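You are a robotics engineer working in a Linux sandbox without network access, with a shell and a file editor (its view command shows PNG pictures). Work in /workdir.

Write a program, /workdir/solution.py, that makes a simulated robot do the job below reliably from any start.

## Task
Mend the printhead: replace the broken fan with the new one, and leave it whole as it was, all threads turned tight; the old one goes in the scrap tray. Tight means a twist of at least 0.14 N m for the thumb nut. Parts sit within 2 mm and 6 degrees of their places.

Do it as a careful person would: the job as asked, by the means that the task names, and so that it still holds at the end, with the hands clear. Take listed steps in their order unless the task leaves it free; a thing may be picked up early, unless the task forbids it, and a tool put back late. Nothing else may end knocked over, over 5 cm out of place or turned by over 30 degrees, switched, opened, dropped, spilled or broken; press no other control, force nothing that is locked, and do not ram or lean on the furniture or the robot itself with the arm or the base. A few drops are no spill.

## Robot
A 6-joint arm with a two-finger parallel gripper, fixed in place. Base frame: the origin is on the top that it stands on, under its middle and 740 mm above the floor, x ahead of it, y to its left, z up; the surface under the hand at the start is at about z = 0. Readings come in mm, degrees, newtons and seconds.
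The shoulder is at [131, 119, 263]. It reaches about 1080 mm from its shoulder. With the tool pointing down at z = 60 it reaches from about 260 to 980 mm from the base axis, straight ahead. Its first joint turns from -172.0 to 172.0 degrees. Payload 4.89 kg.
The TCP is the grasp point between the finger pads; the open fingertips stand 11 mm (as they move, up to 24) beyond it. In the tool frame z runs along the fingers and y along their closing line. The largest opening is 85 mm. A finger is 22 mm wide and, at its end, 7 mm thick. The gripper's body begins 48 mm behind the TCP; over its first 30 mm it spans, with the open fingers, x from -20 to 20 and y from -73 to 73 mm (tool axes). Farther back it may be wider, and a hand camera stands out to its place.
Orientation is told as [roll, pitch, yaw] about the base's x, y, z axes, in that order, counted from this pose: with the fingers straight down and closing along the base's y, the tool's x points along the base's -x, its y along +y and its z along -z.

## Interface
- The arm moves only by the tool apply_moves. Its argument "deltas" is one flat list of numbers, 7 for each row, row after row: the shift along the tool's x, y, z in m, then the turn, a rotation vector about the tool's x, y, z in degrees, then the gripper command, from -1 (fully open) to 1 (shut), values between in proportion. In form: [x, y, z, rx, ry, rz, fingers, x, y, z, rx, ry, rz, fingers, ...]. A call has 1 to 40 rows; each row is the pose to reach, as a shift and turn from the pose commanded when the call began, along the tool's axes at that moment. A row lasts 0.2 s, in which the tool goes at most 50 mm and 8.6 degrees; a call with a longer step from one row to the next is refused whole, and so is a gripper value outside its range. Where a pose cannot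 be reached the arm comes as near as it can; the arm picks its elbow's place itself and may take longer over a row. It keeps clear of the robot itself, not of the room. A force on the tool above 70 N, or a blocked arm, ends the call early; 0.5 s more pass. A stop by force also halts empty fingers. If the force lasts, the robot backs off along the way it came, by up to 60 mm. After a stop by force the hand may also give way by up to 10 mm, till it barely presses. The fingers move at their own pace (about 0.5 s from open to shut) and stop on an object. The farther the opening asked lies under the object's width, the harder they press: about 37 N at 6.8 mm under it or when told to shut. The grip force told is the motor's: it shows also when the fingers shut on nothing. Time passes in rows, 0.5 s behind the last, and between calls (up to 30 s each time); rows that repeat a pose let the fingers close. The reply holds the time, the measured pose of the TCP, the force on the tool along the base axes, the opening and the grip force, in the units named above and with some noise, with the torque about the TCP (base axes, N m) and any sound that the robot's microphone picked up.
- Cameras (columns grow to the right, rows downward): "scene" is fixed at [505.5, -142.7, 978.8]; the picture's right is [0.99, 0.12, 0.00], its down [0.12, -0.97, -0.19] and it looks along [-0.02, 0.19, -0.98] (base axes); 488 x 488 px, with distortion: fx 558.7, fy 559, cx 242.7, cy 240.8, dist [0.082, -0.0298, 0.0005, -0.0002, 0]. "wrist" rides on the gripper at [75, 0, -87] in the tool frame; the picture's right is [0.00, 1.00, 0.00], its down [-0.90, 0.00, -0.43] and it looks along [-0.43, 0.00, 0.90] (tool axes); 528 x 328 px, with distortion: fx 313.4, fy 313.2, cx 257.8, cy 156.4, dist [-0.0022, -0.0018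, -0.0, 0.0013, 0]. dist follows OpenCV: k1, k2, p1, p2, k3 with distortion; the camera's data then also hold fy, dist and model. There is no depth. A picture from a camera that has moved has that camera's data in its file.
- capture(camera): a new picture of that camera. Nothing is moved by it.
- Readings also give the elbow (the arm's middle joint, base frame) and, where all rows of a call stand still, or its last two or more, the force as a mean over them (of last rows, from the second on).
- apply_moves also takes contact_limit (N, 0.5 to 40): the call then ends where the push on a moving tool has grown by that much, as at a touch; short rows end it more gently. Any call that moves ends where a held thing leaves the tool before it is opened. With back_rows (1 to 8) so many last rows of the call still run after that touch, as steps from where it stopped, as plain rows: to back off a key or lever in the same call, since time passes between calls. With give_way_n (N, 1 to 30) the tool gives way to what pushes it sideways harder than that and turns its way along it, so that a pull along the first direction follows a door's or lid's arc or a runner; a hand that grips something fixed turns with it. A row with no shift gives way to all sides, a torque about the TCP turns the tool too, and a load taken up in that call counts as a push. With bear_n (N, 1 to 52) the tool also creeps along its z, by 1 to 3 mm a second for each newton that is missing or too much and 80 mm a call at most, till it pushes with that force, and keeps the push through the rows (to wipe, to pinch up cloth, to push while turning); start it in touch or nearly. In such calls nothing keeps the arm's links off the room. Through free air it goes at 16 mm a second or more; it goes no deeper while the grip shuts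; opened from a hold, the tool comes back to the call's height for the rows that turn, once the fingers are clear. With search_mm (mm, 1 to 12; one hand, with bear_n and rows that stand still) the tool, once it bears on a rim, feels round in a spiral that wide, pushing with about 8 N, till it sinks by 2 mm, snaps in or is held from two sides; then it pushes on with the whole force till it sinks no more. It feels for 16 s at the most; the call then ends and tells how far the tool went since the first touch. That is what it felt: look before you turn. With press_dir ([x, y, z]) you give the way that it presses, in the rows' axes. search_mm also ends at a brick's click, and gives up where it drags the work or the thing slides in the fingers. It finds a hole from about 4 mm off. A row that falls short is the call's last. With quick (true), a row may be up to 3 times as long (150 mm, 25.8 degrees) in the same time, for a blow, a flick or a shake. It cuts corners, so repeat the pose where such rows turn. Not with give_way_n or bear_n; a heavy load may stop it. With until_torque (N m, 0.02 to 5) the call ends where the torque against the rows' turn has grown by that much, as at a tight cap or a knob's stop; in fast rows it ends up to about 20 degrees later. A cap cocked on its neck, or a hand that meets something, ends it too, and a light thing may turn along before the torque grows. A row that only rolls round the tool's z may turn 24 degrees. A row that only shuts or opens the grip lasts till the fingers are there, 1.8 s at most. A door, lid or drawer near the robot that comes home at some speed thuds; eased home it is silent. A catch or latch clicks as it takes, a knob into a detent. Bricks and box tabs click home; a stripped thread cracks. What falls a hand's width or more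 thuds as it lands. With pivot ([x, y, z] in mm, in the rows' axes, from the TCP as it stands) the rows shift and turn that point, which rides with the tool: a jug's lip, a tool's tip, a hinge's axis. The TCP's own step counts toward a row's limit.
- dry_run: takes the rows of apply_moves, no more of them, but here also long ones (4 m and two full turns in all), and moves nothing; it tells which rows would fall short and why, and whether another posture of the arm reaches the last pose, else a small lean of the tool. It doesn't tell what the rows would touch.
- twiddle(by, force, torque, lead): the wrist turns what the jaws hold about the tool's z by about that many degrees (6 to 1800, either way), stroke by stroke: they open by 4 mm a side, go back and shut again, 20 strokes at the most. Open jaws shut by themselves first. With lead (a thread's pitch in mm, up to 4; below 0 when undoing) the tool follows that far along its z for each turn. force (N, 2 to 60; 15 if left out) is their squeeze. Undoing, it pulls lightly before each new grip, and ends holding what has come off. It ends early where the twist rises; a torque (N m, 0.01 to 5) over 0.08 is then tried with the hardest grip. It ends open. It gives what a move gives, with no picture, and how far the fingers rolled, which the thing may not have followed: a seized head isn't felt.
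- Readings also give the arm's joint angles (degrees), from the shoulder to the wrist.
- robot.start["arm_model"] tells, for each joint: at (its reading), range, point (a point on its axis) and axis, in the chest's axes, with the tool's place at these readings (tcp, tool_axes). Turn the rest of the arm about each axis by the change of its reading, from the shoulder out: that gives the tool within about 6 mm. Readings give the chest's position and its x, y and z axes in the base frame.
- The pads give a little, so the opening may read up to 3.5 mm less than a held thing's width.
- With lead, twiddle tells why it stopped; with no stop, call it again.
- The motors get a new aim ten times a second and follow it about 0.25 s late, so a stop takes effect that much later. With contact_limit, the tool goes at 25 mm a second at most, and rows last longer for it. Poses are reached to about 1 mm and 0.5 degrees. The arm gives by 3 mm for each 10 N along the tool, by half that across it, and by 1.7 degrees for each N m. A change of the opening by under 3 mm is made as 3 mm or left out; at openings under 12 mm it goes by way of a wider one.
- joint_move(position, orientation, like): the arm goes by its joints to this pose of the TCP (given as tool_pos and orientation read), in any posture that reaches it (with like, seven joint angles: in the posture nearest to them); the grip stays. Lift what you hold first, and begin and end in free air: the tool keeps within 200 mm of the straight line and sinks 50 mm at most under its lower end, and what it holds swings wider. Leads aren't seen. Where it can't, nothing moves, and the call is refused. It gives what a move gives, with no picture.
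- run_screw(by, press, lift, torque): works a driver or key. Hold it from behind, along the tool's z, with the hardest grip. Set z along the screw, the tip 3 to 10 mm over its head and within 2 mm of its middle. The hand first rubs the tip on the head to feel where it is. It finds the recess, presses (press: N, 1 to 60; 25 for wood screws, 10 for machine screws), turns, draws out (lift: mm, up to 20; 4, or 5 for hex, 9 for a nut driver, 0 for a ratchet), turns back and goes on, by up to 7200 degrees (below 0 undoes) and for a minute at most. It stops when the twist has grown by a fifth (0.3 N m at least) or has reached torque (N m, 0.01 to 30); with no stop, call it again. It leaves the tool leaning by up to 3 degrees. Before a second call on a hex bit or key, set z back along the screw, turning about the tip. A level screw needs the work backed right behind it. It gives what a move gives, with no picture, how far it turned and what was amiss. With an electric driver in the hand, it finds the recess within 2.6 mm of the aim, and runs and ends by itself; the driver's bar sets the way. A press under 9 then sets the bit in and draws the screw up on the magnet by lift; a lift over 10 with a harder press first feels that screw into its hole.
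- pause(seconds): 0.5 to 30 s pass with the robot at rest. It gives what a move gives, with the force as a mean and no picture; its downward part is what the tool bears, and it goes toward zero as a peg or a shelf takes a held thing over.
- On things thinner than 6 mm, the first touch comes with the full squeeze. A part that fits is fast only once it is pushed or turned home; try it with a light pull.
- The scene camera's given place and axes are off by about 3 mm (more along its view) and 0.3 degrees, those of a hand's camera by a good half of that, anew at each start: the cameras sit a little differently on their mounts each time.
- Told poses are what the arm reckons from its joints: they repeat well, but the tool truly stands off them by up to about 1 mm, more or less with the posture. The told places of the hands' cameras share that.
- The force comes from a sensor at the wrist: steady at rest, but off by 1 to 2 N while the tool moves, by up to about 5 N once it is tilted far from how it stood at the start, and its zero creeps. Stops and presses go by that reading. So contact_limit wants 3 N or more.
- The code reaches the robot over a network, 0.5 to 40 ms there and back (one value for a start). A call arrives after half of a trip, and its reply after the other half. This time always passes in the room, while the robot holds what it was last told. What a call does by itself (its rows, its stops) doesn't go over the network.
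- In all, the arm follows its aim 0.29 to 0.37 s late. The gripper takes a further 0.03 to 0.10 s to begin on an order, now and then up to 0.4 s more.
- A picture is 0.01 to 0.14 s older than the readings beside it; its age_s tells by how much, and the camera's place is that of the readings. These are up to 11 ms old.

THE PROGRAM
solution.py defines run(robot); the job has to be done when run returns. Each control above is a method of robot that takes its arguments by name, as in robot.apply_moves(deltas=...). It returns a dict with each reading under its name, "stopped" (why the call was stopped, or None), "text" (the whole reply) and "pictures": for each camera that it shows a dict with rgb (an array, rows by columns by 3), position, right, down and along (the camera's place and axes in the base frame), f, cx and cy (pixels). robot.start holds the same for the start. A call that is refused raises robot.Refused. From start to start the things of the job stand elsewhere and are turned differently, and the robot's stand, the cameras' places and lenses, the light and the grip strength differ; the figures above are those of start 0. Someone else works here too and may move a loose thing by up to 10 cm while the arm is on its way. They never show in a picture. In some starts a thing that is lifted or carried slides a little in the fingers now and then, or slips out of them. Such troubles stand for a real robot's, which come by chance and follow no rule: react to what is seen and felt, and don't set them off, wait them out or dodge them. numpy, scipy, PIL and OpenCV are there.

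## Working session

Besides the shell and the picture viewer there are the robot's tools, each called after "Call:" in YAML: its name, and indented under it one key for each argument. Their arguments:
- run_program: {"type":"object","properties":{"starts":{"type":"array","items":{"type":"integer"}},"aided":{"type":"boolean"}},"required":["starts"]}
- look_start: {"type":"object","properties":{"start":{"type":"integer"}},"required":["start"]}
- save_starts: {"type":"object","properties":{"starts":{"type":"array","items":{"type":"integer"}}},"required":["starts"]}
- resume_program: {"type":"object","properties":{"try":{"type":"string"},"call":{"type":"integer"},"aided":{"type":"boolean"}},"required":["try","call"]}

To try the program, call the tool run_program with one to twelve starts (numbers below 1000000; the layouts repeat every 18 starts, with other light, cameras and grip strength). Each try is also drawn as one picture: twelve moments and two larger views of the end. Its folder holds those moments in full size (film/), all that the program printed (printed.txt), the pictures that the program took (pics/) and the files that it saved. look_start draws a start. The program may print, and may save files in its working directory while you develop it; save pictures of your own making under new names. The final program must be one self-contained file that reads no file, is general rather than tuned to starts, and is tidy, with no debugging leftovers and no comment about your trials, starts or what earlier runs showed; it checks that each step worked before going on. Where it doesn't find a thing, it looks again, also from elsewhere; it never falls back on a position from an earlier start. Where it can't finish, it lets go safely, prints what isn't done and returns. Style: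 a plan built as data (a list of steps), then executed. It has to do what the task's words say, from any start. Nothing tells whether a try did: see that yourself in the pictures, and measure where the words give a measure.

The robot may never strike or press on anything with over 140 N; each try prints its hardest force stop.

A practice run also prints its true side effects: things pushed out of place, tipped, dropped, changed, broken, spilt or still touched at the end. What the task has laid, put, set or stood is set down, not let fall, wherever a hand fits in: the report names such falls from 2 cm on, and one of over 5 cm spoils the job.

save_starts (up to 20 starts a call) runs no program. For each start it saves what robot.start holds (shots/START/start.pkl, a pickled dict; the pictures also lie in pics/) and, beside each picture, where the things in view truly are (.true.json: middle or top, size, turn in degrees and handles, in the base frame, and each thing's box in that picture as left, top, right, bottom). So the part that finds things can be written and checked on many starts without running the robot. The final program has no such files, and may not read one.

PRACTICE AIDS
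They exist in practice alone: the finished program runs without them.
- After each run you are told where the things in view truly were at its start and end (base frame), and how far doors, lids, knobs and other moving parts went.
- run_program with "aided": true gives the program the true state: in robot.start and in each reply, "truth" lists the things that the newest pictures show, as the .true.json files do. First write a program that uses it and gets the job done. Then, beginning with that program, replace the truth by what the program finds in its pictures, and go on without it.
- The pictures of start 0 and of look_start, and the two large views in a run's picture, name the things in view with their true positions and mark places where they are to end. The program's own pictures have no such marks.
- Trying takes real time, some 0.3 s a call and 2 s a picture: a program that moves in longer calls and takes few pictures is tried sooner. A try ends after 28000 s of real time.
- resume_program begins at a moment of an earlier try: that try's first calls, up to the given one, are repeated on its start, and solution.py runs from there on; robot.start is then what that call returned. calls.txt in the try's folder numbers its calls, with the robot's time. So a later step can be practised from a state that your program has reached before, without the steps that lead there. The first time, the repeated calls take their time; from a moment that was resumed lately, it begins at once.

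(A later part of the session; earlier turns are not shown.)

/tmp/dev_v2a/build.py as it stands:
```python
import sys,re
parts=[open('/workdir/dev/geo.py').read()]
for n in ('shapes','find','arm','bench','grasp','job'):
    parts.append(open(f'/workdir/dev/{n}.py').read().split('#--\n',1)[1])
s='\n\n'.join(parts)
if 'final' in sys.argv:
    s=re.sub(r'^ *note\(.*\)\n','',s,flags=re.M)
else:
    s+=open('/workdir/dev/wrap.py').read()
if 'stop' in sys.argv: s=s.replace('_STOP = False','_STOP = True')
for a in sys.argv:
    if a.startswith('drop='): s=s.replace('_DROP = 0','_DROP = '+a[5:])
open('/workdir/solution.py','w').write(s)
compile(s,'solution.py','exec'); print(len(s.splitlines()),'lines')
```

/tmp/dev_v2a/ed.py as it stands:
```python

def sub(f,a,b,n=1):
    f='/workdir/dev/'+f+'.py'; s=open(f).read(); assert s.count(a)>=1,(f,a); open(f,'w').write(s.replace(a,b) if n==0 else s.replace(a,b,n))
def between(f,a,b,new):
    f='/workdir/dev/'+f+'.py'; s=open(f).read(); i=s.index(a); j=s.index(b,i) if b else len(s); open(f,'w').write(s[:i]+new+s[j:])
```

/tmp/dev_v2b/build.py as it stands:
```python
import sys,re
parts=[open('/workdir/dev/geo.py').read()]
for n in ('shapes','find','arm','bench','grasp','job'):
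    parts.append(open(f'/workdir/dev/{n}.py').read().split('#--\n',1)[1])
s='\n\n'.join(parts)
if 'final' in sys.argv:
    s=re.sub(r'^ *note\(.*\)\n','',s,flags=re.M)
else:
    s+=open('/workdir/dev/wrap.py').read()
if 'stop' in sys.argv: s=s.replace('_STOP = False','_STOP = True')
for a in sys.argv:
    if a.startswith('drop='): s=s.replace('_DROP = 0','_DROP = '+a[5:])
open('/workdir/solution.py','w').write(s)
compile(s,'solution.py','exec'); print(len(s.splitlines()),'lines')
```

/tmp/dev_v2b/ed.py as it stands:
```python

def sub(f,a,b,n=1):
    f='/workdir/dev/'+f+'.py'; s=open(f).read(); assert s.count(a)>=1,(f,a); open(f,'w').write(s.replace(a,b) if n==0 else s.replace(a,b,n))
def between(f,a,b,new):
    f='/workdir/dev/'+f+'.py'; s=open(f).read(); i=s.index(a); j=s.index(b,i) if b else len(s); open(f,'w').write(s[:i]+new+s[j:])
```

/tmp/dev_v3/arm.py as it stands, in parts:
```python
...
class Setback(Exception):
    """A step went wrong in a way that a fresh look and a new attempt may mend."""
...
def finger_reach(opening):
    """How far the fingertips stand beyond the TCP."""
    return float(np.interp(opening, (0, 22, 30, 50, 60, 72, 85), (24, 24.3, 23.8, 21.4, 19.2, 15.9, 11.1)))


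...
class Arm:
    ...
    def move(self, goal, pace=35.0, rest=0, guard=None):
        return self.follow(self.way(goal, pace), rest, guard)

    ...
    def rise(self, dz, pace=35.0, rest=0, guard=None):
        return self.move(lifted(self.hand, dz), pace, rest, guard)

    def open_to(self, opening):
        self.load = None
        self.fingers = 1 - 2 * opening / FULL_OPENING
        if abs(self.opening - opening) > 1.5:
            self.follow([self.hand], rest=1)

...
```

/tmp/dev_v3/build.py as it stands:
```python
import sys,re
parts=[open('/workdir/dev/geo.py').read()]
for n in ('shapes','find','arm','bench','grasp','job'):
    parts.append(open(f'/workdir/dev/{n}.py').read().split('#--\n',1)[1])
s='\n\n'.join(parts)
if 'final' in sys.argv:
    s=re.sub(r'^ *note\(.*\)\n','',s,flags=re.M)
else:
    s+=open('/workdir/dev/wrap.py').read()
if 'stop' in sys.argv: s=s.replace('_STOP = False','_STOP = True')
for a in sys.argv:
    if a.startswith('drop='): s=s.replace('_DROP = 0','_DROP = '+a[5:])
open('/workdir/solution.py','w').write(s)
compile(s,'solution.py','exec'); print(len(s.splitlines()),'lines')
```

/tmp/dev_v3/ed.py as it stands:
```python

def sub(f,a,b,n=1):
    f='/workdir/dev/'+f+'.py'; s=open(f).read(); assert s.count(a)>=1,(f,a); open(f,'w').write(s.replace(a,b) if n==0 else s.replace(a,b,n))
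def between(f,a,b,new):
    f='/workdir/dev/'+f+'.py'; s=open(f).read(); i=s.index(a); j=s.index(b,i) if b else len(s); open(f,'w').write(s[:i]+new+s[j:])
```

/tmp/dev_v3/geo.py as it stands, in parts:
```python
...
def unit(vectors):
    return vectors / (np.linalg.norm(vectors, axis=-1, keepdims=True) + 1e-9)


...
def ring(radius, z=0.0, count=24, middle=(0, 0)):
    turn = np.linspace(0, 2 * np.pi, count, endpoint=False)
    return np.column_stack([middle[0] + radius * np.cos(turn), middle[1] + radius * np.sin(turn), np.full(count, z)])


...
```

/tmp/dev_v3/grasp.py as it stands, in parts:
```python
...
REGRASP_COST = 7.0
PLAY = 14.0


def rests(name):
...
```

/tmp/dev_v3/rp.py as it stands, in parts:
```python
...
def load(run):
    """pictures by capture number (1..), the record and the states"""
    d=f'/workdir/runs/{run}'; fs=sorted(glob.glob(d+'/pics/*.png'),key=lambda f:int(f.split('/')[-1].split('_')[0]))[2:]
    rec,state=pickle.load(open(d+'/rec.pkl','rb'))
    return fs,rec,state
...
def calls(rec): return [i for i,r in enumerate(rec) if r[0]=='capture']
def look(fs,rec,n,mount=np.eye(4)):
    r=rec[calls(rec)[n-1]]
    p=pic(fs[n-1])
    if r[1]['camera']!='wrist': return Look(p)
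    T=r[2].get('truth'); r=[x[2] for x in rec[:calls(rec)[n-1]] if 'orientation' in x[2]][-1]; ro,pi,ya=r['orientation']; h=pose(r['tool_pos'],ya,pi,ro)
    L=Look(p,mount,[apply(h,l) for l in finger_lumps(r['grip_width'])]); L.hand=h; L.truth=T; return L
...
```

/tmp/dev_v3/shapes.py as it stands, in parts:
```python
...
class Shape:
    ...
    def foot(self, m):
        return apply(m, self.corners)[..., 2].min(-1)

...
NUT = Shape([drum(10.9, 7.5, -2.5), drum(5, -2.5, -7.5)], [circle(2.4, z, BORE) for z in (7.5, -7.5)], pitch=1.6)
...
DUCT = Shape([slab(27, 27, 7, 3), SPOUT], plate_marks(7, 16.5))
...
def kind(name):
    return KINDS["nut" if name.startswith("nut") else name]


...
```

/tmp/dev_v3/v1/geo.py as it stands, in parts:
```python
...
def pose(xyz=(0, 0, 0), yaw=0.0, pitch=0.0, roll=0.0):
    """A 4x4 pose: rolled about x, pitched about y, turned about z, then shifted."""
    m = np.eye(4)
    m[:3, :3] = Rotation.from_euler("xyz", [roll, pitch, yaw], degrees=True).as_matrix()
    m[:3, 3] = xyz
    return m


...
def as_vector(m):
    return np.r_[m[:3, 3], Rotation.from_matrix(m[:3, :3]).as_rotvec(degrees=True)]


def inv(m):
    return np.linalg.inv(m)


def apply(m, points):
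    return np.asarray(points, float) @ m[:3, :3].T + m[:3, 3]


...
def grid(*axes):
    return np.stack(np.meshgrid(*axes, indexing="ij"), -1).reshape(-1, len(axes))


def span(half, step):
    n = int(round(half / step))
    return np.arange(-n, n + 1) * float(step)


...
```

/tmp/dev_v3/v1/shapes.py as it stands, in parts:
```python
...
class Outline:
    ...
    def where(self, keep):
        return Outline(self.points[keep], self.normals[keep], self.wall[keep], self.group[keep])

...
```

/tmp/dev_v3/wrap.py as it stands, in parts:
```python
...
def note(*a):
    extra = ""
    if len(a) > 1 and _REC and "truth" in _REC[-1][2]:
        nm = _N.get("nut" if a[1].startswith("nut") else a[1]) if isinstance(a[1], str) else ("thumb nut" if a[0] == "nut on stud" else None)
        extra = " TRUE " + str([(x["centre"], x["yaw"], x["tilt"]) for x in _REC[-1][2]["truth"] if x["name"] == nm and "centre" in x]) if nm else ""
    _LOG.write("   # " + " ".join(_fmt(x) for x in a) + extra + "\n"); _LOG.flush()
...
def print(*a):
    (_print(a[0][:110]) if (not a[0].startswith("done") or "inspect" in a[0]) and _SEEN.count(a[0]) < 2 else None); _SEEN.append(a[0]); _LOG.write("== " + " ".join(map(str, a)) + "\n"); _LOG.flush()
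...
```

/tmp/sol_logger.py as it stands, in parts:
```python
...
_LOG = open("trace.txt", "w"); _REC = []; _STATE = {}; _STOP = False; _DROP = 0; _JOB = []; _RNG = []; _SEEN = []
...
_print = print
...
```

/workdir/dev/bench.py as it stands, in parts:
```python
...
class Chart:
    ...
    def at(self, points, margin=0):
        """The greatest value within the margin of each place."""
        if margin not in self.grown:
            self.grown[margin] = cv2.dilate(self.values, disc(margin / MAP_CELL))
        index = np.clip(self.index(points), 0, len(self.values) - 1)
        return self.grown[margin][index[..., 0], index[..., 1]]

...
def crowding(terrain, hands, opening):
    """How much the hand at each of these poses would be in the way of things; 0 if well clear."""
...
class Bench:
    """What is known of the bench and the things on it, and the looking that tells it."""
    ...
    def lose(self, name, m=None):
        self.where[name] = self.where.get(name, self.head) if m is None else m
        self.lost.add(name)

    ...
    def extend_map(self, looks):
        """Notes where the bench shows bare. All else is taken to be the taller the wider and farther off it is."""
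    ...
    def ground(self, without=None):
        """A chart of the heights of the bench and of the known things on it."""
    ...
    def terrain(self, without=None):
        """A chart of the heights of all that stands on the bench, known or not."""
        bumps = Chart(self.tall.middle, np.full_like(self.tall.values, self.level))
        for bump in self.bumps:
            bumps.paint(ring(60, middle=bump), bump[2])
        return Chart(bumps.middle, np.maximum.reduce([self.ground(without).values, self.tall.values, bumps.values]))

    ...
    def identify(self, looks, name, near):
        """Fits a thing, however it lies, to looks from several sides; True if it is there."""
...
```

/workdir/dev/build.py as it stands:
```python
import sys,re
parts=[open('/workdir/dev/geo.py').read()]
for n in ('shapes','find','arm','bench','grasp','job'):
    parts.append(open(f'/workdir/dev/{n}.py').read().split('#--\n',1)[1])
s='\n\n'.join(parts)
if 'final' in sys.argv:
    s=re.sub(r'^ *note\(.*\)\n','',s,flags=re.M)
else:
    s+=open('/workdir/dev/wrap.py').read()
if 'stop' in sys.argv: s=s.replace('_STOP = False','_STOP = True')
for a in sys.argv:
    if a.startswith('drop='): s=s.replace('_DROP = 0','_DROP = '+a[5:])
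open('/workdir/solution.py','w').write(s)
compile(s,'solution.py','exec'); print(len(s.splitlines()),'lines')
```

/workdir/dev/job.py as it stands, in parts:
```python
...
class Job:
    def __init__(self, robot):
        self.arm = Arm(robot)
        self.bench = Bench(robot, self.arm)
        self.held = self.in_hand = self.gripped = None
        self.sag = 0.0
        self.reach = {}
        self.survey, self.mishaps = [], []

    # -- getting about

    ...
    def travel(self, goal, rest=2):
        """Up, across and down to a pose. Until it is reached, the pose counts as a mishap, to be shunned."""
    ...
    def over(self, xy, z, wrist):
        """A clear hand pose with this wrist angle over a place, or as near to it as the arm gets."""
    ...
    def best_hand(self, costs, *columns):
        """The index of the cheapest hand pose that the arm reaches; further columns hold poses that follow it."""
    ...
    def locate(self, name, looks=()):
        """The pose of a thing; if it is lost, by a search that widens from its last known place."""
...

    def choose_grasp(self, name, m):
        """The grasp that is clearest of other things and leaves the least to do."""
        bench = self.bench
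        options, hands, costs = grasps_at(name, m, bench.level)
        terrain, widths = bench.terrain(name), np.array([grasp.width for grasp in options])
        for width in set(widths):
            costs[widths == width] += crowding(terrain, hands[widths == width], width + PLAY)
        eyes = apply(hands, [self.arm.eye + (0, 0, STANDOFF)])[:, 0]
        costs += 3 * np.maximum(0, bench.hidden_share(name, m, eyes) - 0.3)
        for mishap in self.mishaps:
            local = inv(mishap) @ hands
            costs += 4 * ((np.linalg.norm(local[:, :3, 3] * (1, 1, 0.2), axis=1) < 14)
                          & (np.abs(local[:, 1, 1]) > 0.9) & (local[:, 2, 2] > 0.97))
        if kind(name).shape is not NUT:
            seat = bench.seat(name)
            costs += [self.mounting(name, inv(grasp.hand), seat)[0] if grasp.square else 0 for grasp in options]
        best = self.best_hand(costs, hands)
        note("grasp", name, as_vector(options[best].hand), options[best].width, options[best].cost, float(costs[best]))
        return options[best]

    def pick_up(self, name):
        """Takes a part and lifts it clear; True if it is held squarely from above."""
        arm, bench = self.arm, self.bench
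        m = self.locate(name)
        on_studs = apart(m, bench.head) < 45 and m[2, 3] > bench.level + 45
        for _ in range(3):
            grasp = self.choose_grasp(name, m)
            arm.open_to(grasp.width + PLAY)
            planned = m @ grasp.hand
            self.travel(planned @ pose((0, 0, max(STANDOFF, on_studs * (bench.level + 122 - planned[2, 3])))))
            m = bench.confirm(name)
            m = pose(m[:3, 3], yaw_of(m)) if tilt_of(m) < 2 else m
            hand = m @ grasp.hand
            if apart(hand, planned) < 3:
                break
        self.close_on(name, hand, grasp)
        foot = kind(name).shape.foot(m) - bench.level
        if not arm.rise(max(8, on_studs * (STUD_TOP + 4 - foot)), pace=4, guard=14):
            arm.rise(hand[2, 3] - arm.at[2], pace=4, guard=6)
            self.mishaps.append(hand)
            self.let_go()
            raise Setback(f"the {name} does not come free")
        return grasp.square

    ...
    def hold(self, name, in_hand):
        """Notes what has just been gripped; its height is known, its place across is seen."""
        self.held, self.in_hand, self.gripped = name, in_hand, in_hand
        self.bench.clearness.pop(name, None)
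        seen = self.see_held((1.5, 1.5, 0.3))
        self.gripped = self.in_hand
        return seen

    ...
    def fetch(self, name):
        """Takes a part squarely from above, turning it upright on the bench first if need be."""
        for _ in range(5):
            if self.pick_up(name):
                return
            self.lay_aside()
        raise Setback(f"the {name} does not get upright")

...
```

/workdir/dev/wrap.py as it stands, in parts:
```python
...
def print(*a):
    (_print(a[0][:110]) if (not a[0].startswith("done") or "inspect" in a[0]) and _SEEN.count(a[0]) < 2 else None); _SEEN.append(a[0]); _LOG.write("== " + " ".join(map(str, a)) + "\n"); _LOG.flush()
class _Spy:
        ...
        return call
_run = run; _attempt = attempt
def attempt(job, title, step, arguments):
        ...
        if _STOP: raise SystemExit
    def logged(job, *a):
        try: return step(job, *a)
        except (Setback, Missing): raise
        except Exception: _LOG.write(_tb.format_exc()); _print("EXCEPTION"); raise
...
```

```bash
cd /workdir/dev; cat > p1.py <<'E'
from ed import *
sub('job','''        self.survey, self.mishaps = [], []
''','''        self.survey, self.mishaps = [], []
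        self.old_mishaps = 0
''')
sub('job','''    def pick_up(self, name):
        """Takes a part and lifts it clear; True if it is held squarely from above."""
        arm, bench = self.arm, self.bench
        m = self.locate(name)
''','''    def is_wedged(self, name, m):
        """Whether a part lies low where the fingers find no room, or where they have twice failed."""
        grasp = self.choose_grasp(name, m)
        cramped = crowding(self.bench.ground(name), m @ grasp.hand, grasp.width + PLAY) > 12
        return kind(name).shape.foot(m) < self.bench.level + 20 and (cramped or len(self.mishaps) > self.old_mishaps + 1)

    def dislodge(self, name, m):
        """Pushes a part out into the open with the shut fingers."""
        arm, bench = self.arm, self.bench
        others = bench.terrain(name)
        starts, ends, costs = pushes(apply(m, kind(name).shape.edges.points), others, bench.level)
        costs += crowding(bench.terrain(), starts, 0) + self.shunning(starts)
        costs += np.max([crowding(others, starts + share * (ends - starts), 0) for share in (0.25, 0.5, 0.75, 1)], 0)
        best = self.best_hand(costs, starts, ends)
        note("push", name, as_vector(starts[best]), as_vector(ends[best]), float(costs[best]))
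        arm.open_to(0)
        self.old_mishaps = len(self.mishaps)
        self.travel(starts[best])
        self.mishaps.append(starts[best])
        arm.move(ends[best], pace=4, guard=10)
        bench.lose(name, pose(arm.at - starts[best, :3, 3]) @ m)
        arm.move(pose(6 * unit(starts[best, :3, 3] - arm.at)) @ arm.hand, pace=4)
        arm.rise(60, pace=10, guard=10)

    def pick_up(self, name):
        """Takes a part and lifts it clear; True if it is held squarely from above."""
        arm, bench = self.arm, self.bench
        if self.is_wedged(name, self.locate(name)):
            self.dislodge(name, bench.where[name])
            raise Setback(f"the {name} had to be pushed clear")
        m = bench.where[name]
''')
between('job','''        for mishap in self.mishaps:
            local = inv(mishap)''','''        if kind(name).shape is not NUT:
            seat =''','''        costs += self.shunning(hands)
''')
sub('job','''    def choose_grasp(self, name, m):''','''    def shunning(self, hands):
        """For each hand pose, a cost for the mishaps that have been met with there."""
        costs = np.zeros(len(hands))
        for mishap in self.mishaps:
            local = inv(mishap) @ hands
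            costs += 4 * ((np.linalg.norm(local[:, :3, 3] * (1, 1, 0.2), axis=1) < 14)
                          & (np.abs(local[:, 1, 1]) > 0.9) & (local[:, 2, 2] > 0.97))
        return costs

    def choose_grasp(self, name, m):''')
sub('job','''        self.bench.clearness.pop(name, None)
''','''        self.old_mishaps = len(self.mishaps)
        self.bench.clearness.pop(name, None)
''')
s=open('grasp.py').read()
s+='''

def pushes(points, terrain, level):
    """Level strokes of the shut fingers against a part with these points: their starts, ends and costs."""
    middle, found = points.mean(0), []
    for heading in range(0, 360, 15):
        frame = pose((*middle[:2], level), heading)
        x, y, z = apply(inv(frame), points).T
        pushed = points + np.multiply.outer(np.linspace(0.25, 1, 4) * STROKE, frame[:3, 0])[:, None]
        blocked = 30 * np.mean(terrain.at(pushed, 3) > pushed[..., 2] + 3)
        hemmed = 3 * np.mean(terrain.at(pushed[-1], 24) > level + 1)
        for aside, tip, turn in grid(span(16, 8), (2, 10, 20, 30, 45), range(0, 360, 90)):
            met = (np.abs(y - aside) < 7) & (z > tip + 4)
            if met.any():
                start, end = (frame @ pose((x[met].min() + ahead, aside, tip + finger_reach(0)), turn)
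                              for ahead in (-19, STROKE - 9))
                found.append((start, end, blocked + hemmed + tip / 40 + abs(aside) / 16))
    return map(np.array, zip(*found))
'''
s=s.replace('PLAY = 14.0\n','PLAY = 14.0\nSTROKE = 50.0\n')
open('grasp.py','w').write(s)
E
python3 p1.py; cat exp.py | head -30; grep -n "def crowding" -A8 bench.py
```

```text
import sys,re
# build an experiment: geo+arm + given body
parts=[open('/workdir/dev/geo.py').read(), open('/workdir/dev/arm.py').read().split('#--\n',1)[1]]
parts.append('''
import pickle
np.set_printoptions(precision=1, suppress=True, linewidth=200)
LOG=[]
class Spy:
    def __init__(s,r):
        s.r=r; s.Refused=r.Refused; s.start=dict(r.start); s.last=r.start
        if "tool_pos" not in s.start: s.start.update(r.pause(seconds=.5))
        s.start.setdefault("arm_model",{"point":[[60,0,0]]}); s.start.setdefault("chest position",[0,0,263])
    def __getattr__(s,n):
        def c(**k):
            r=getattr(s.r,n)(**k)
            if n!="capture": s.last=r
            if "out of reach" in r["text"] or r.get("heard") or "left the" in (r.get("stopped") or ""): print("   !!",[l for l in r["text"].split("\\n") if "reach" in l or "heard" in l or "left" in l])
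            return r
        return c
def snap(robot,tag,cam="wrist"):
    r=robot.capture(camera=cam); r["reading"]={k:v for k,v in robot.last.items() if k!="pictures"}
    LOG.append((tag,r)); pickle.dump(LOG,open("log.pkl","wb")); return r
def tr(r,name):
    return [(x['centre'],x['yaw'],x['tilt']) for x in r.get('truth',[]) if x['name']==name and 'centre' in x]
''')
parts.append(open(sys.argv[1]).read())
open('/workdir/solution.py','w').write('\n'.join(parts))
44:def crowding(terrain, hands, opening):
45-    """How much the hand at each of these poses would be in the way of things; 0 if well clear."""
46-    points, level, total = apply(hands, hand_points(opening)), terrain.values.min(), 0
47-    for margin, over, weight in ((0, 0, 4.0), (4, 2, 0.5), (12, 8, 0.12)):
48-        tops = terrain.at(points, margin)
49-        total += weight * np.clip(np.where(tops > level + 1, tops + over - points[..., 2], 0).max(-1), 0, 6)
50-    return total
51-
52-
```

```bash
cd /workdir/dev; cat > p1.py <<'E'
from ed import *
between('job','''    def is_wedged(self, name, m):''','''    def dislodge''','''    def is_wedged(self, name, m, grasp):
        """Whether a part lies low where the fingers find no room, or where they have twice failed."""
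        cramped = crowding(self.bench.ground(name), m @ grasp.hand, grasp.width + PLAY) > 12
        stubborn = len(self.mishaps) > self.old_mishaps + 1
        return (cramped or stubborn) and kind(name).shape.foot(m) < self.bench.level + 20

''')
sub('job','''        if self.is_wedged(name, self.locate(name)):
            self.dislodge(name, bench.where[name])
            raise Setback(f"the {name} had to be pushed clear")
        m = bench.where[name]
''','''        m = self.locate(name)
''')
sub('job','''            grasp = self.choose_grasp(name, m)
            arm.open_to(grasp.width + PLAY)
''','''            grasp = self.choose_grasp(name, m)
            if self.is_wedged(name, m, grasp):
                self.dislodge(name, m)
                raise Setback(f"the {name} had to be pushed clear")
            arm.open_to(grasp.width + PLAY)
''')
sub('wrap','''    def logged(job, *a):''','''    if _STRESS and title == "put the broken fan in the scrap tray":
        for k in range(_STRESS):
            name = _RNG[0].choice(["duct", "duct", "duct", "guard", "guard", "new fan", "new fan", "nut 1", "nut 2"])
            if not (_attempt(job, f"stress {k} drop {name}", _toss, (str(name),)) and _attempt(job, f"stress {k} {name}", Job.take_off, (str(name),))):
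                _print("STRESS FAILED", k, name); raise SystemExit
    def logged(job, *a):''')
sub('wrap','''_run = run;''','''_STRESS = 0
def _toss(job, name):
    b, arm, rng = job.bench, job.arm, _RNG[0]
    job.fetch(name)
    if rng.random() < 0.25: at = apply(b.where["tray"], ring(rng.uniform(40, 70))[rng.integers(24)])
    else: at = apply(b.head, ring(rng.uniform(30, 50) if "nut" in name else rng.uniform(42, 72))[rng.integers(24)])
    job.travel(job.over(at, 40, rng.uniform(-100, 100)))
    b.lose(name, arm.hand @ job.in_hand); job.held = None; arm.open_to(arm.load + 14); _LOG.write(f"TOSSED {name}\\n")
_run = run;''')
sub('wrap','''and _SEEN.count(a[0]) < 2 else''','''and _SEEN.count(a[0]) < (1 if _STRESS or _DROP else 2) and not (_DROP and "slipped" in a[0]) else''')
sub('build','''    if a.startswith('drop=')''','''    if a.startswith('stress='): s=s.replace('_STRESS = 0','_STRESS = '+a[7:])
    if a.startswith('drop=')''')
E
python3 p1.py; cat > a.py <<'E'
from rp import *
import time
for run,step,m,n in (('031_start68','take the duct off',None,83),('031_start62','fit the duct',None,66)):
    fs,rec,st=load(run); s=st[step]
    class A: pass
    b=Bench(None,A); b.head=s['head']; b.mount=s['mount']; b.where=dict(s['where'])
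    b.extend_map([look(fs,rec,k,s['mount']) for k in range(1,8) if rec[calls(rec)[k-1]][1]['camera']=='wrist'])
    looks=[look(fs,rec,k,s['mount']) for k in (n-3,n-2,n-1)]
    near=np.array([518,92,30.]) if '68' in run else np.array([564,80,30.])
    print(b.identify(looks,'duct',near)); m=b.where['duct']; print(as_vector(inv(b.head)@m))
    t=time.time(); others=b.terrain('duct')
    starts,ends,costs=pushes(apply(m,DUCT.edges.points),others,b.level); c0=costs.copy()
    c1=crowding(b.terrain(),starts,0); c2=np.max([crowding(others,starts+sh*(ends-starts),0) for sh in (.25,.5,.75,1)],0)
    costs=c0+c1+c2; print(len(costs),time.time()-t)
    for k in np.argsort(costs)[:6]: print(as_vector(inv(b.head)@starts[k])[[0,1,2,5]],(inv(b.head)@ends[k])[:3,3],round(c0[k],1),round(c1[k],1),round(c2[k],1))
E
python3 a.py
```

```text
True
[ 58.2   13.65  30.52 -43.17  34.04 -44.49]
2344 0.6241834163665771
[ 76.17 -50.61  44.   -89.97] [76.15  9.39 44.  ] 3.8 0.7 0.7
[ 76.17 -50.61  44.    90.03] [76.15  9.39 44.  ] 3.8 0.7 0.7
[ 68.17 -50.61  44.   -89.97] [68.15  9.39 44.  ] 3.3 0.7 1.7
[ 68.17 -50.61  44.    90.03] [68.15  9.39 44.  ] 3.3 0.7 1.7
[ 84.39 -48.69  44.   105.03] [68.84  9.26 44.  ] 3.7 0.7 1.7
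[ 84.39 -48.69  44.   -74.97] [68.84  9.26 44.  ] 3.7 0.7 1.7
True
[ 54.5   -0.01  32.35 -32.35  47.69 -63.89]
2352 0.6316170692443848
[71.19 52.85 44.   89.9 ] [71.08 -7.15 44.  ] 4.6 0.7 0.7
[ 71.19  52.85  44.   -90.1 ] [71.08 -7.15 44.  ] 4.6 0.7 0.7
[ 57.11  51.27  44.   104.9 ] [72.54 -6.71 44.  ] 3.7 0.7 1.7
[ 57.11  51.27  44.   -75.1 ] [72.54 -6.71 44.  ] 3.7 0.7 1.7
[ 55.   -51.73  69.    89.9 ] [55.11  8.27 69.  ] 5.3 0.7 0.7
[ 55.   -51.73  69.   -90.1 ] [55.11  8.27 69.  ] 5.3 0.7 0.7
```

```bash
cd /workdir; python3 dev/build.py stress=8
```

```text
1941 lines
```

Call:
run_program:
  starts: [62,68,75,76,78,79]
  aided: true

```text
start 62: the program ran to its end; ended at 2371 s after 1426 calls; force stops 0; side effects: none; picture: runs/032_start62/film.png
truly, at the start (base frame, mm): new fan middle [634.0, 139.0, 8.0], turned -128.0 degrees; fan duct middle [520.0, 80.0, 68.0], turned 0.0 degrees; fan guard middle [510.0, 80.0, 79.0], turned 0.0 degrees; thumb nut middle [530.0, 100.0, 91.0], turned 0.0 degrees; thumb nut middle [490.0, 60.0, 91.0], turned 0.0 degrees; broken fan middle [510.0, 80.0, 54.0], turned 0.0 degrees; scrap tray top [770.0, 85.0, 4.0], turned 0.0 degrees; thing middle [70.0, 374.0, 83.0], turned 180.0 degrees; leaflet middle [600.0, 383.0, 133.0], turned 5.0 degrees
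truly, at the end (base frame, mm): new fan middle [510.0, 80.0, 53.0], turned -90.0 degrees; fan duct middle [520.0, 80.0, 68.0], turned 0.0 degrees; fan guard middle [510.0, 80.0, 79.0], turned 0.0 degrees; thumb nut middle [530.0, 100.0, 91.0], turned -160.0 degrees; thumb nut middle [490.0, 60.0, 91.0], turned 30.0 degrees; broken fan middle [771.0, 85.0, 12.0], turned 0.0 degrees; scrap tray top [770.0, 85.0, 4.0], turned 0.0 degrees; leaflet middle [600.0, 383.0, 133.0], turned 5.0 degrees; scrap tray middle [770.0, 85.0, 15.0], turned 0.0 degrees
undo the second nut: the part slipped out of the fingers
lay the second nut aside: the part slipped out of the fingers
stress 5 drop nut 2: the part slipped out of the fingers
stress 5 nut 2: the part slipped out of the fingers
stress 6 drop nut 2: the part slipped out of the fingers
fit the guard: the part slipped out of the fingers
fit the guard: the guard has slid in the fingers
fit the guard: the guard had to be pushed clear
done: inspect the printhead

start 68: the program ran to its end; ended at 3031 s after 2024 calls; force stops 0; side effects: none; picture: runs/032_start68/film.png
truly, at the start (base frame, mm): new fan middle [530.0, -29.0, 8.0], turned -150.0 degrees; fan duct middle [470.0, 80.0, 68.0], turned 0.0 degrees; fan guard middle [460.0, 80.0, 79.0], turned 0.0 degrees; thumb nut middle [480.0, 100.0, 91.0], turned 0.0 degrees; thumb nut middle [440.0, 60.0, 91.0], turned 0.0 degrees; broken fan middle [460.0, 80.0, 54.0], turned 0.0 degrees; scrap tray top [720.0, 85.0, 4.0], turned 0.0 degrees; scrap tray middle [720.0, 85.0, 15.0], turned 0.0 degrees; leaflet middle [455.0, 327.0, 133.0], turned 19.0 degrees
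truly, at the end (base frame, mm): new fan middle [460.0, 80.0, 53.0], turned 90.0 degrees; fan duct middle [470.0, 80.0, 68.0], turned 0.0 degrees; fan guard middle [460.0, 80.0, 79.0], turned 0.0 degrees; thumb nut middle [480.0, 100.0, 91.0], turned 137.0 degrees; thumb nut middle [440.0, 60.0, 91.0], turned -43.0 degrees; broken fan middle [724.0, 84.0, 12.0], turned 0.0 degrees; scrap tray top [723.0, 85.0, 4.0], turned 0.0 degrees; leaflet middle [450.0, 341.0, 133.0], turned 22.0 degrees; scrap tray middle [723.0, 85.0, 15.0], turned 0.0 degrees
stress 0 nut 2: the nut 2 is not where it was
stress 0 nut 2: the nut 2 had to be pushed clear
stress 1 nut 2: the hand met something on its way down
stress 1 nut 2: the fingers did not get hold of the nut 2
stress 3 duct: the duct had to be pushed clear
stress 3 duct: the hand met something on its way down
stress 7 new fan: the new fan is not where it was
fit the duct: the duct does not get upright
fit the guard: the guard is not where it was
done: inspect the printhead

start 75: the program ran to its end; ended at 2147 s after 3424 calls; force stops 0; side effects: none; picture: runs/032_start75/film.png
truly, at the start (base frame, mm): new fan middle [303.0, 674.0, 8.0], turned -111.0 degrees; fan duct middle [180.0, 780.0, 68.0], turned -90.0 degrees; fan guard middle [180.0, 790.0, 79.0], turned -90.0 degrees; thumb nut middle [200.0, 770.0, 91.0], turned -90.0 degrees; thumb nut middle [160.0, 810.0, 91.0], turned -90.0 degrees; broken fan middle [180.0, 790.0, 54.0], turned -90.0 degrees; scrap tray top [108.0, 581.0, 4.0], turned 18.0 degrees; thing middle [505.0, 330.0, 83.0], turned 90.0 degrees
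truly, at the end (base frame, mm): new fan middle [180.0, 790.0, 53.0], turned 0.0 degrees; fan duct middle [180.0, 781.0, 68.0], turned -90.0 degrees; fan guard middle [180.0, 790.0, 79.0], turned -90.0 degrees; thumb nut middle [200.0, 770.0, 91.0], turned -82.0 degrees; thumb nut middle [160.0, 810.0, 91.0], turned -144.0 degrees; broken fan middle [107.0, 582.0, 12.0], turned -73.0 degrees; scrap tray top [108.0, 581.0, 4.0], turned 18.0 degrees; scrap tray middle [108.0, 581.0, 15.0], turned 18.0 degrees; leaflet middle [501.0, 841.0, 133.0], turned -80.0 degrees
stress 7 drop guard: the part slipped out of the fingers
stress 7 drop guard: the guard is not where it was
stress 7 drop guard: the guard had to be pushed clear
fit the guard: the arm fell short of a pose
done: inspect the printhead

start 76: the program ran to its end; ended at 3562 s after 2930 calls; force stops 0; side effects: none; picture: runs/032_start76/film.png
truly, at the start (base frame, mm): new fan middle [641.0, 158.0, 8.0], turned -104.0 degrees; fan duct middle [520.0, 80.0, 68.0], turned 0.0 degrees; fan guard middle [510.0, 80.0, 79.0], turned 0.0 degrees; thumb nut middle [530.0, 100.0, 91.0], turned 0.0 degrees; thumb nut middle [490.0, 60.0, 91.0], turned 0.0 degrees; broken fan middle [510.0, 80.0, 54.0], turned 0.0 degrees; scrap tray top [722.0, 31.0, 4.0], turned 171.0 degrees; leaflet middle [500.0, 333.0, 133.0], turned -1.0 degrees; scrap tray middle [722.0, 31.0, 15.0], turned 171.0 degrees
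truly, at the end (base frame, mm): new fan middle [510.0, 80.0, 54.0], turned -180.0 degrees; fan duct middle [641.0, -96.0, 7.0], turned 152.0 degrees; fan guard middle [560.0, -40.0, 5.0], turned -134.0 degrees; thumb nut middle [410.0, -61.0, 8.0], turned 41.0 degrees; broken fan middle [723.0, 31.0, 12.0], turned -9.0 degrees; scrap tray top [722.0, 31.0, 4.0], turned 171.0 degrees; scrap tray middle [722.0, 31.0, 15.0], turned 171.0 degrees
stress 4 new fan: the new fan is not where it was
stress 5 duct: the hand met something on its way down
stress 5 duct: the duct had to be pushed clear
fit the duct: the duct does not get upright
Not done: fit the duct; fit the guard; screw the first nut on; screw the second nut on; tighten the first nut;

start 78: the program ran to its end; ended at 1960 s after 1137 calls; force stops 0; side effects: none; picture: runs/032_start78/film.png
truly, at the start (base frame, mm): new fan middle [467.0, -314.0, 8.0], turned 53.0 degrees; fan duct middle [353.0, -311.0, 68.0], turned -45.0 degrees; fan guard middle [346.0, -304.0, 79.0], turned -45.0 degrees; thumb nut middle [375.0, -304.0, 91.0], turned -45.0 degrees; thumb nut middle [318.0, -304.0, 91.0], turned -45.0 degrees; broken fan middle [346.0, -304.0, 54.0], turned -45.0 degrees; scrap tray top [433.0, -455.0, 4.0], turned 69.0 degrees; leaflet middle [603.0, -144.0, 133.0], turned -37.0 degrees; thing middle [244.0, 215.0, 83.0], turned 135.0 degrees
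truly, at the end (base frame, mm): new fan middle [346.0, -304.0, 53.0], turned 45.0 degrees; fan duct middle [354.0, -311.0, 68.0], turned -45.0 degrees; fan guard middle [347.0, -304.0, 79.0], turned -45.0 degrees; thumb nut middle [375.0, -304.0, 91.0], turned 88.0 degrees; thumb nut middle [318.0, -304.0, 91.0], turned -30.0 degrees; broken fan middle [433.0, -458.0, 12.0], turned -111.0 degrees; scrap tray top [433.0, -456.0, 4.0], turned 70.0 degrees; scrap tray middle [433.0, -456.0, 15.0], turned 70.0 degrees; leaflet middle [603.0, -144.0, 133.0], turned -37.0 degrees
stress 4 duct: the duct is not where it was
fit the duct: the duct is not where it was
done: inspect the printhead

start 79: the program ran to its end; ended at 2192 s after 1313 calls; force stops 0; side effects: none; picture: runs/032_start79/film.png
truly, at the start (base frame, mm): new fan middle [546.0, -333.0, 8.0], turned 45.0 degrees; fan duct middle [495.0, -240.0, 68.0], turned -45.0 degrees; fan guard middle [488.0, -233.0, 79.0], turned -45.0 degrees; thumb nut middle [516.0, -233.0, 91.0], turned -45.0 degrees; thumb nut middle [460.0, -233.0, 91.0], turned -45.0 degrees; broken fan middle [488.0, -233.0, 54.0], turned -45.0 degrees; scrap tray top [675.0, -414.0, 4.0], turned -45.0 degrees; leaflet middle [714.0, -145.0, 133.0], turned -49.0 degrees; scrap tray middle [675.0, -414.0, 15.0], turned -45.0 degrees
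truly, at the end (base frame, mm): new fan middle [488.0, -234.0, 53.0], turned -45.0 degrees; fan duct middle [495.0, -240.0, 68.0], turned -45.0 degrees; fan guard middle [488.0, -233.0, 79.0], turned 135.0 degrees; thumb nut middle [516.0, -233.0, 91.0], turned 57.0 degrees; thumb nut middle [460.0, -233.0, 91.0], turned -41.0 degrees; broken fan middle [696.0, -434.0, 12.0], turned -45.0 degrees; scrap tray top [696.0, -434.0, 4.0], turned -45.0 degrees; leaflet middle [714.0, -145.0, 133.0], turned -49.0 degrees; scrap tray middle [696.0, -434.0, 15.0], turned -45.0 degrees
stress 0 new fan: the new fan is not where it was
stress 3 guard: the guard is not where it was
stress 4 drop new fan: the new fan had to be pushed clear
stress 5 guard: the guard had to be pushed clear
put the broken fan in the scrap tray: the tray is not where it was
done: inspect the printhead
```

```bash
cd /workdir; awk '/done: fit the new fan/{f=1} f' runs/032_start76/trace.txt | grep -v capture | cut -c1-200 | grep -E "INJ|#|==|stopped" | head -24; echo; awk '/stress 5 duct: the duct had/{f=1} f' runs/032_start76/trace.txt | cut -c1-200 | grep -E "INJ|#|==|TOSS" | head -24
```

```text
== done: fit the new fan
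   # grasp duct [  0.     0.    19.92   0.     0.   180.  ] 54 8.30 8.30 TRUE [([652.0, -126.0, 7.0], 155.0, 0)]
   # confirm duct [ 660.26 -130.86    7.  ] yaw 155.3 tilt 0.0 merit 0.98 TRUE [([652.0, -126.0, 7.0], 155.0, 0)]
   # held duct [ 659.77 -131.59    7.26] yaw 155.1 tilt 0.2 merit 0.94 [  -0.33   -0.76  -20.14   -0.59   -0.28 -179.72] TRUE [([651.0, -127.0, 7.0], 155.0, 0)]
   # spot [ 650.35 -100.52   27.14] 4.33
   # held duct [ 649.82 -101.07   16.79] yaw 155.0 tilt 0.1 merit 0.93 [  -0.47   -0.59  -20.11   -0.61   -0.03 -179.75] TRUE [([641.0, -96.0, 17.0], 155.0, 0)]
1128 apply [14, 4] t1528.6 [651.6, -100.3, 27.2] [0.0, -0.3, -25.2] F[0.0, -0.2, 0.9] Tz0.0 w54.1 f37.0 j7 2.6  stopped in row 9: the force on the tool changed by as much as was asked; th
   # confirm duct [ 650.89 -100.97    6.98] yaw 155.1 tilt 0.0 merit 0.98 TRUE [([642.0, -96.0, 7.0], 155.0, 0)]
   # grasp duct [  0.     0.    19.92   0.     0.   180.  ] 54 8.30 8.30 TRUE [([642.0, -96.0, 7.0], 155.0, 0)]
   # confirm duct [ 650.61 -100.72    6.93] yaw 155.1 tilt 0.0 merit 0.97 TRUE [([642.0, -96.0, 7.0], 155.0, 0)]
   # held duct [ 650.16 -101.4     7.1 ] yaw 155.0 tilt 0.2 merit 0.95 [   0.08   -0.62  -19.2    -0.17   -0.7  -179.75] TRUE [([642.0, -97.0, 7.0], 155.0, 0)]
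   # spot [ 649.97 -100.59   26.2 ] 3.81
   # held duct [ 650.43 -100.64   16.6 ] yaw 155.1 tilt 0.2 merit 0.93 [  -0.01   -0.49  -19.6    -0.23   -0.68 -179.75] TRUE [([642.0, -96.0, 17.0], 155.0, 0)]
1146 apply [14, 4] t1549.1 [650.7, -100.2, 26.8] [0.5, -0.6, -25.2] F[0.0, 0.0, 1.3] Tz-0.01 w54.1 f36.4 j7 2.4  stopped in row 9: the force on the tool changed by as much as was asked; th
   # confirm duct [ 650.7  -100.79    7.06] yaw 155.0 tilt 0.0 merit 0.96 TRUE [([642.0, -96.0, 7.0], 155.0, 0)]
   # grasp duct [  0.     0.    19.92   0.     0.   180.  ] 54 8.30 8.30 TRUE [([642.0, -96.0, 7.0], 155.0, 0)]
   # confirm duct [ 650.69 -101.12    6.99] yaw 155.0 tilt 0.0 merit 0.96 TRUE [([642.0, -96.0, 7.0], 155.0, 0)]
   # held duct [ 650.34 -101.77    7.01] yaw 154.8 tilt 0.2 merit 0.94 [  0.01  -0.48 -20.7   -0.04  -0.36 180.  ] TRUE [([642.0, -97.0, 7.0], 155.0, 0)]
   # spot [ 650.12 -100.55   27.69] 3.82
   # held duct [ 648.76 -100.86   17.14] yaw 154.8 tilt 0.1 merit 0.91 [ -0.31  -0.54 -20.66  -0.16  -0.45 179.99] TRUE [([640.0, -96.0, 17.0], 155.0, 0)]
1164 apply [14, 4] t1569.7 [650.8, -100.6, 28.0] [-0.4, 0.1, -25.2] F[-0.6, 0.3, 0.3] Tz0.0 w54.1 f37.2 j7 2.8  stopped in row 10: the force on the tool changed by as much as was asked; t
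   # confirm duct [ 650.21 -101.22    7.05] yaw 154.8 tilt 0.0 merit 0.97 TRUE [([642.0, -96.0, 7.0], 155.0, 0)]
   # grasp duct [  0.     0.    19.92   0.     0.   180.  ] 54 8.30 8.30 TRUE [([642.0, -96.0, 7.0], 155.0, 0)]
   # confirm duct [ 650.42 -101.28    7.11] yaw 154.9 tilt 0.0 merit 0.97 TRUE [([642.0, -96.0, 7.0], 155.0, 0)]

== stress 5 duct: the duct had to be pushed clear
   # identify duct [310.   163.93   7.49] yaw -126.1 tilt 179.7 merit 0.89 TRUE []
   # grasp duct [ 18.32  -0.   -15.38 163.14  -0.    76.07] 54 15.97 16.80 TRUE []
   # confirm duct [310.72 163.71   6.98] yaw -80.5 tilt 179.8 merit 0.95 TRUE []
   # held duct [310.13 163.43   6.67] yaw 128.9 tilt 179.8 merit 0.94 [ -0.24  -0.58 -23.67 162.69  -0.01  75.77] TRUE []
   # spot [478.36 -71.37  45.26] 7.98
   # held duct [489.11 -81.32  36.45] yaw 142.1 tilt 88.1 merit 0.71 [  -1.85   -0.86  -23.58 -161.85    0.    -78.69] TRUE []
   # confirm duct [489.69 -81.08  27.07] yaw 140.6 tilt 90.7 merit 0.80 TRUE []
   # grasp duct [ 14.09  -0.    16.79  61.56  -0.   169.14] 54 9.02 9.87 TRUE []
   # confirm duct [490.85 -81.79  26.94] yaw 141.6 tilt 90.0 merit 0.94 TRUE []
   # held duct [489.97 -81.02  26.77] yaw 141.9 tilt 90.0 merit 0.92 [  0.07  -0.46 -22.83  61.52  -0.2  169.13] TRUE []
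   # spot [474.83 -67.23  24.44] 5.86
   # held duct [479.84 -81.65  16.03] yaw 111.8 tilt 0.1 merit 0.67 [ -0.51  -0.52 -23.81  61.34  -0.09 169.19] TRUE []
   # confirm duct [480.16 -81.79   7.06] yaw 111.9 tilt 0.1 merit 0.98 TRUE []
   # grasp duct [ 0.    0.   15.92  0.    0.    0.  ] 54 0.46 0.50 TRUE []
   # confirm duct [480.09 -81.83   7.  ] yaw 111.8 tilt 0.1 merit 0.99 TRUE []
   # held duct [478.92 -82.62   7.17] yaw 111.7 tilt 0.2 merit 0.98 [ -0.17   0.86 -15.94  -0.03  -0.13   0.11] TRUE []
TOSSED duct
   # identify duct [606.79   8.65   7.36] yaw -23.3 tilt 179.7 merit 0.90 TRUE [([615.0, 15.0, 7.0], 35.0, 180)]
   # grasp duct [  0.    -0.   -19.92 180.    -0.     0.  ] 54 22.30 22.98 TRUE [([615.0, 15.0, 7.0], 35.0, 180)]
   # confirm duct [607.1    8.79   7.21] yaw 121.1 tilt 179.7 merit 0.94 TRUE [([615.0, 15.0, 7.0], 35.0, 180)]
   # held duct [607.28   8.31   7.12] yaw 82.8 tilt 179.9 merit 0.90 [ -0.03  -0.5  -19.98 179.97  -0.37  -0.38] TRUE [([615.0, 15.0, 7.0], 36.0, 180)]
   # spot [ 659.55 -140.7    26.97] 8.36
   # held duct [ 659.54 -141.45   16.74] yaw -176.9 tilt 179.8 merit 0.89 [  -0.19   -0.33  -20.16 -179.85    0.2     0.71] TRUE [([667.0, -135.0, 17.0], 36.0, 180)]
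```

```bash
cd /workdir/dev; cat > b.py <<'E'
from rp import *
for run in sys.argv[2:]:
    fs,rec,st=load(run); last=None; hand=None
    for i,r in enumerate(rec):
        for x in r[2].get('truth',[]):
            if x['name']==sys.argv[1] and 'centre' in x:
                c=(x['centre'],x['yaw'],x['tilt'])
                if last is None or np.abs(np.subtract(c[0],last[0])).max()>1.5: print(run,i+1,'since',lasti if last else 0,c)
                last=c; lasti=i+1
E
python3 b.py leaflet 031_start68 032_start68;  python3 b.py "scrap tray" 032_start79
```

```text
031_start68 1 since 0 ([455.0, 327.0, 133.0], 19.0, 0)
031_start68 645 since 644 ([445.0, 345.0, 133.0], 15.0, 0)
031_start68 646 since 645 ([437.0, 359.0, 133.0], 12.0, 0)
031_start68 826 since 825 ([436.0, 361.0, 133.0], 11.0, 0)
032_start68 1 since 0 ([455.0, 327.0, 133.0], 19.0, 0)
032_start68 447 since 446 ([455.0, 330.0, 133.0], 20.0, 0)
032_start68 454 since 453 ([453.0, 331.0, 133.0], 20.0, 0)
032_start68 457 since 456 ([454.0, 336.0, 133.0], 21.0, 0)
032_start68 499 since 498 ([450.0, 341.0, 133.0], 22.0, 0)
032_start79 1 since 0 ([675.0, -414.0, 15.0], -45.0, 0)
032_start79 929 since 928 ([700.0, -438.0, 15.0], -45.0, 0)
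032_start79 930 since 929 ([697.0, -435.0, 15.0], -45.0, 0)
```

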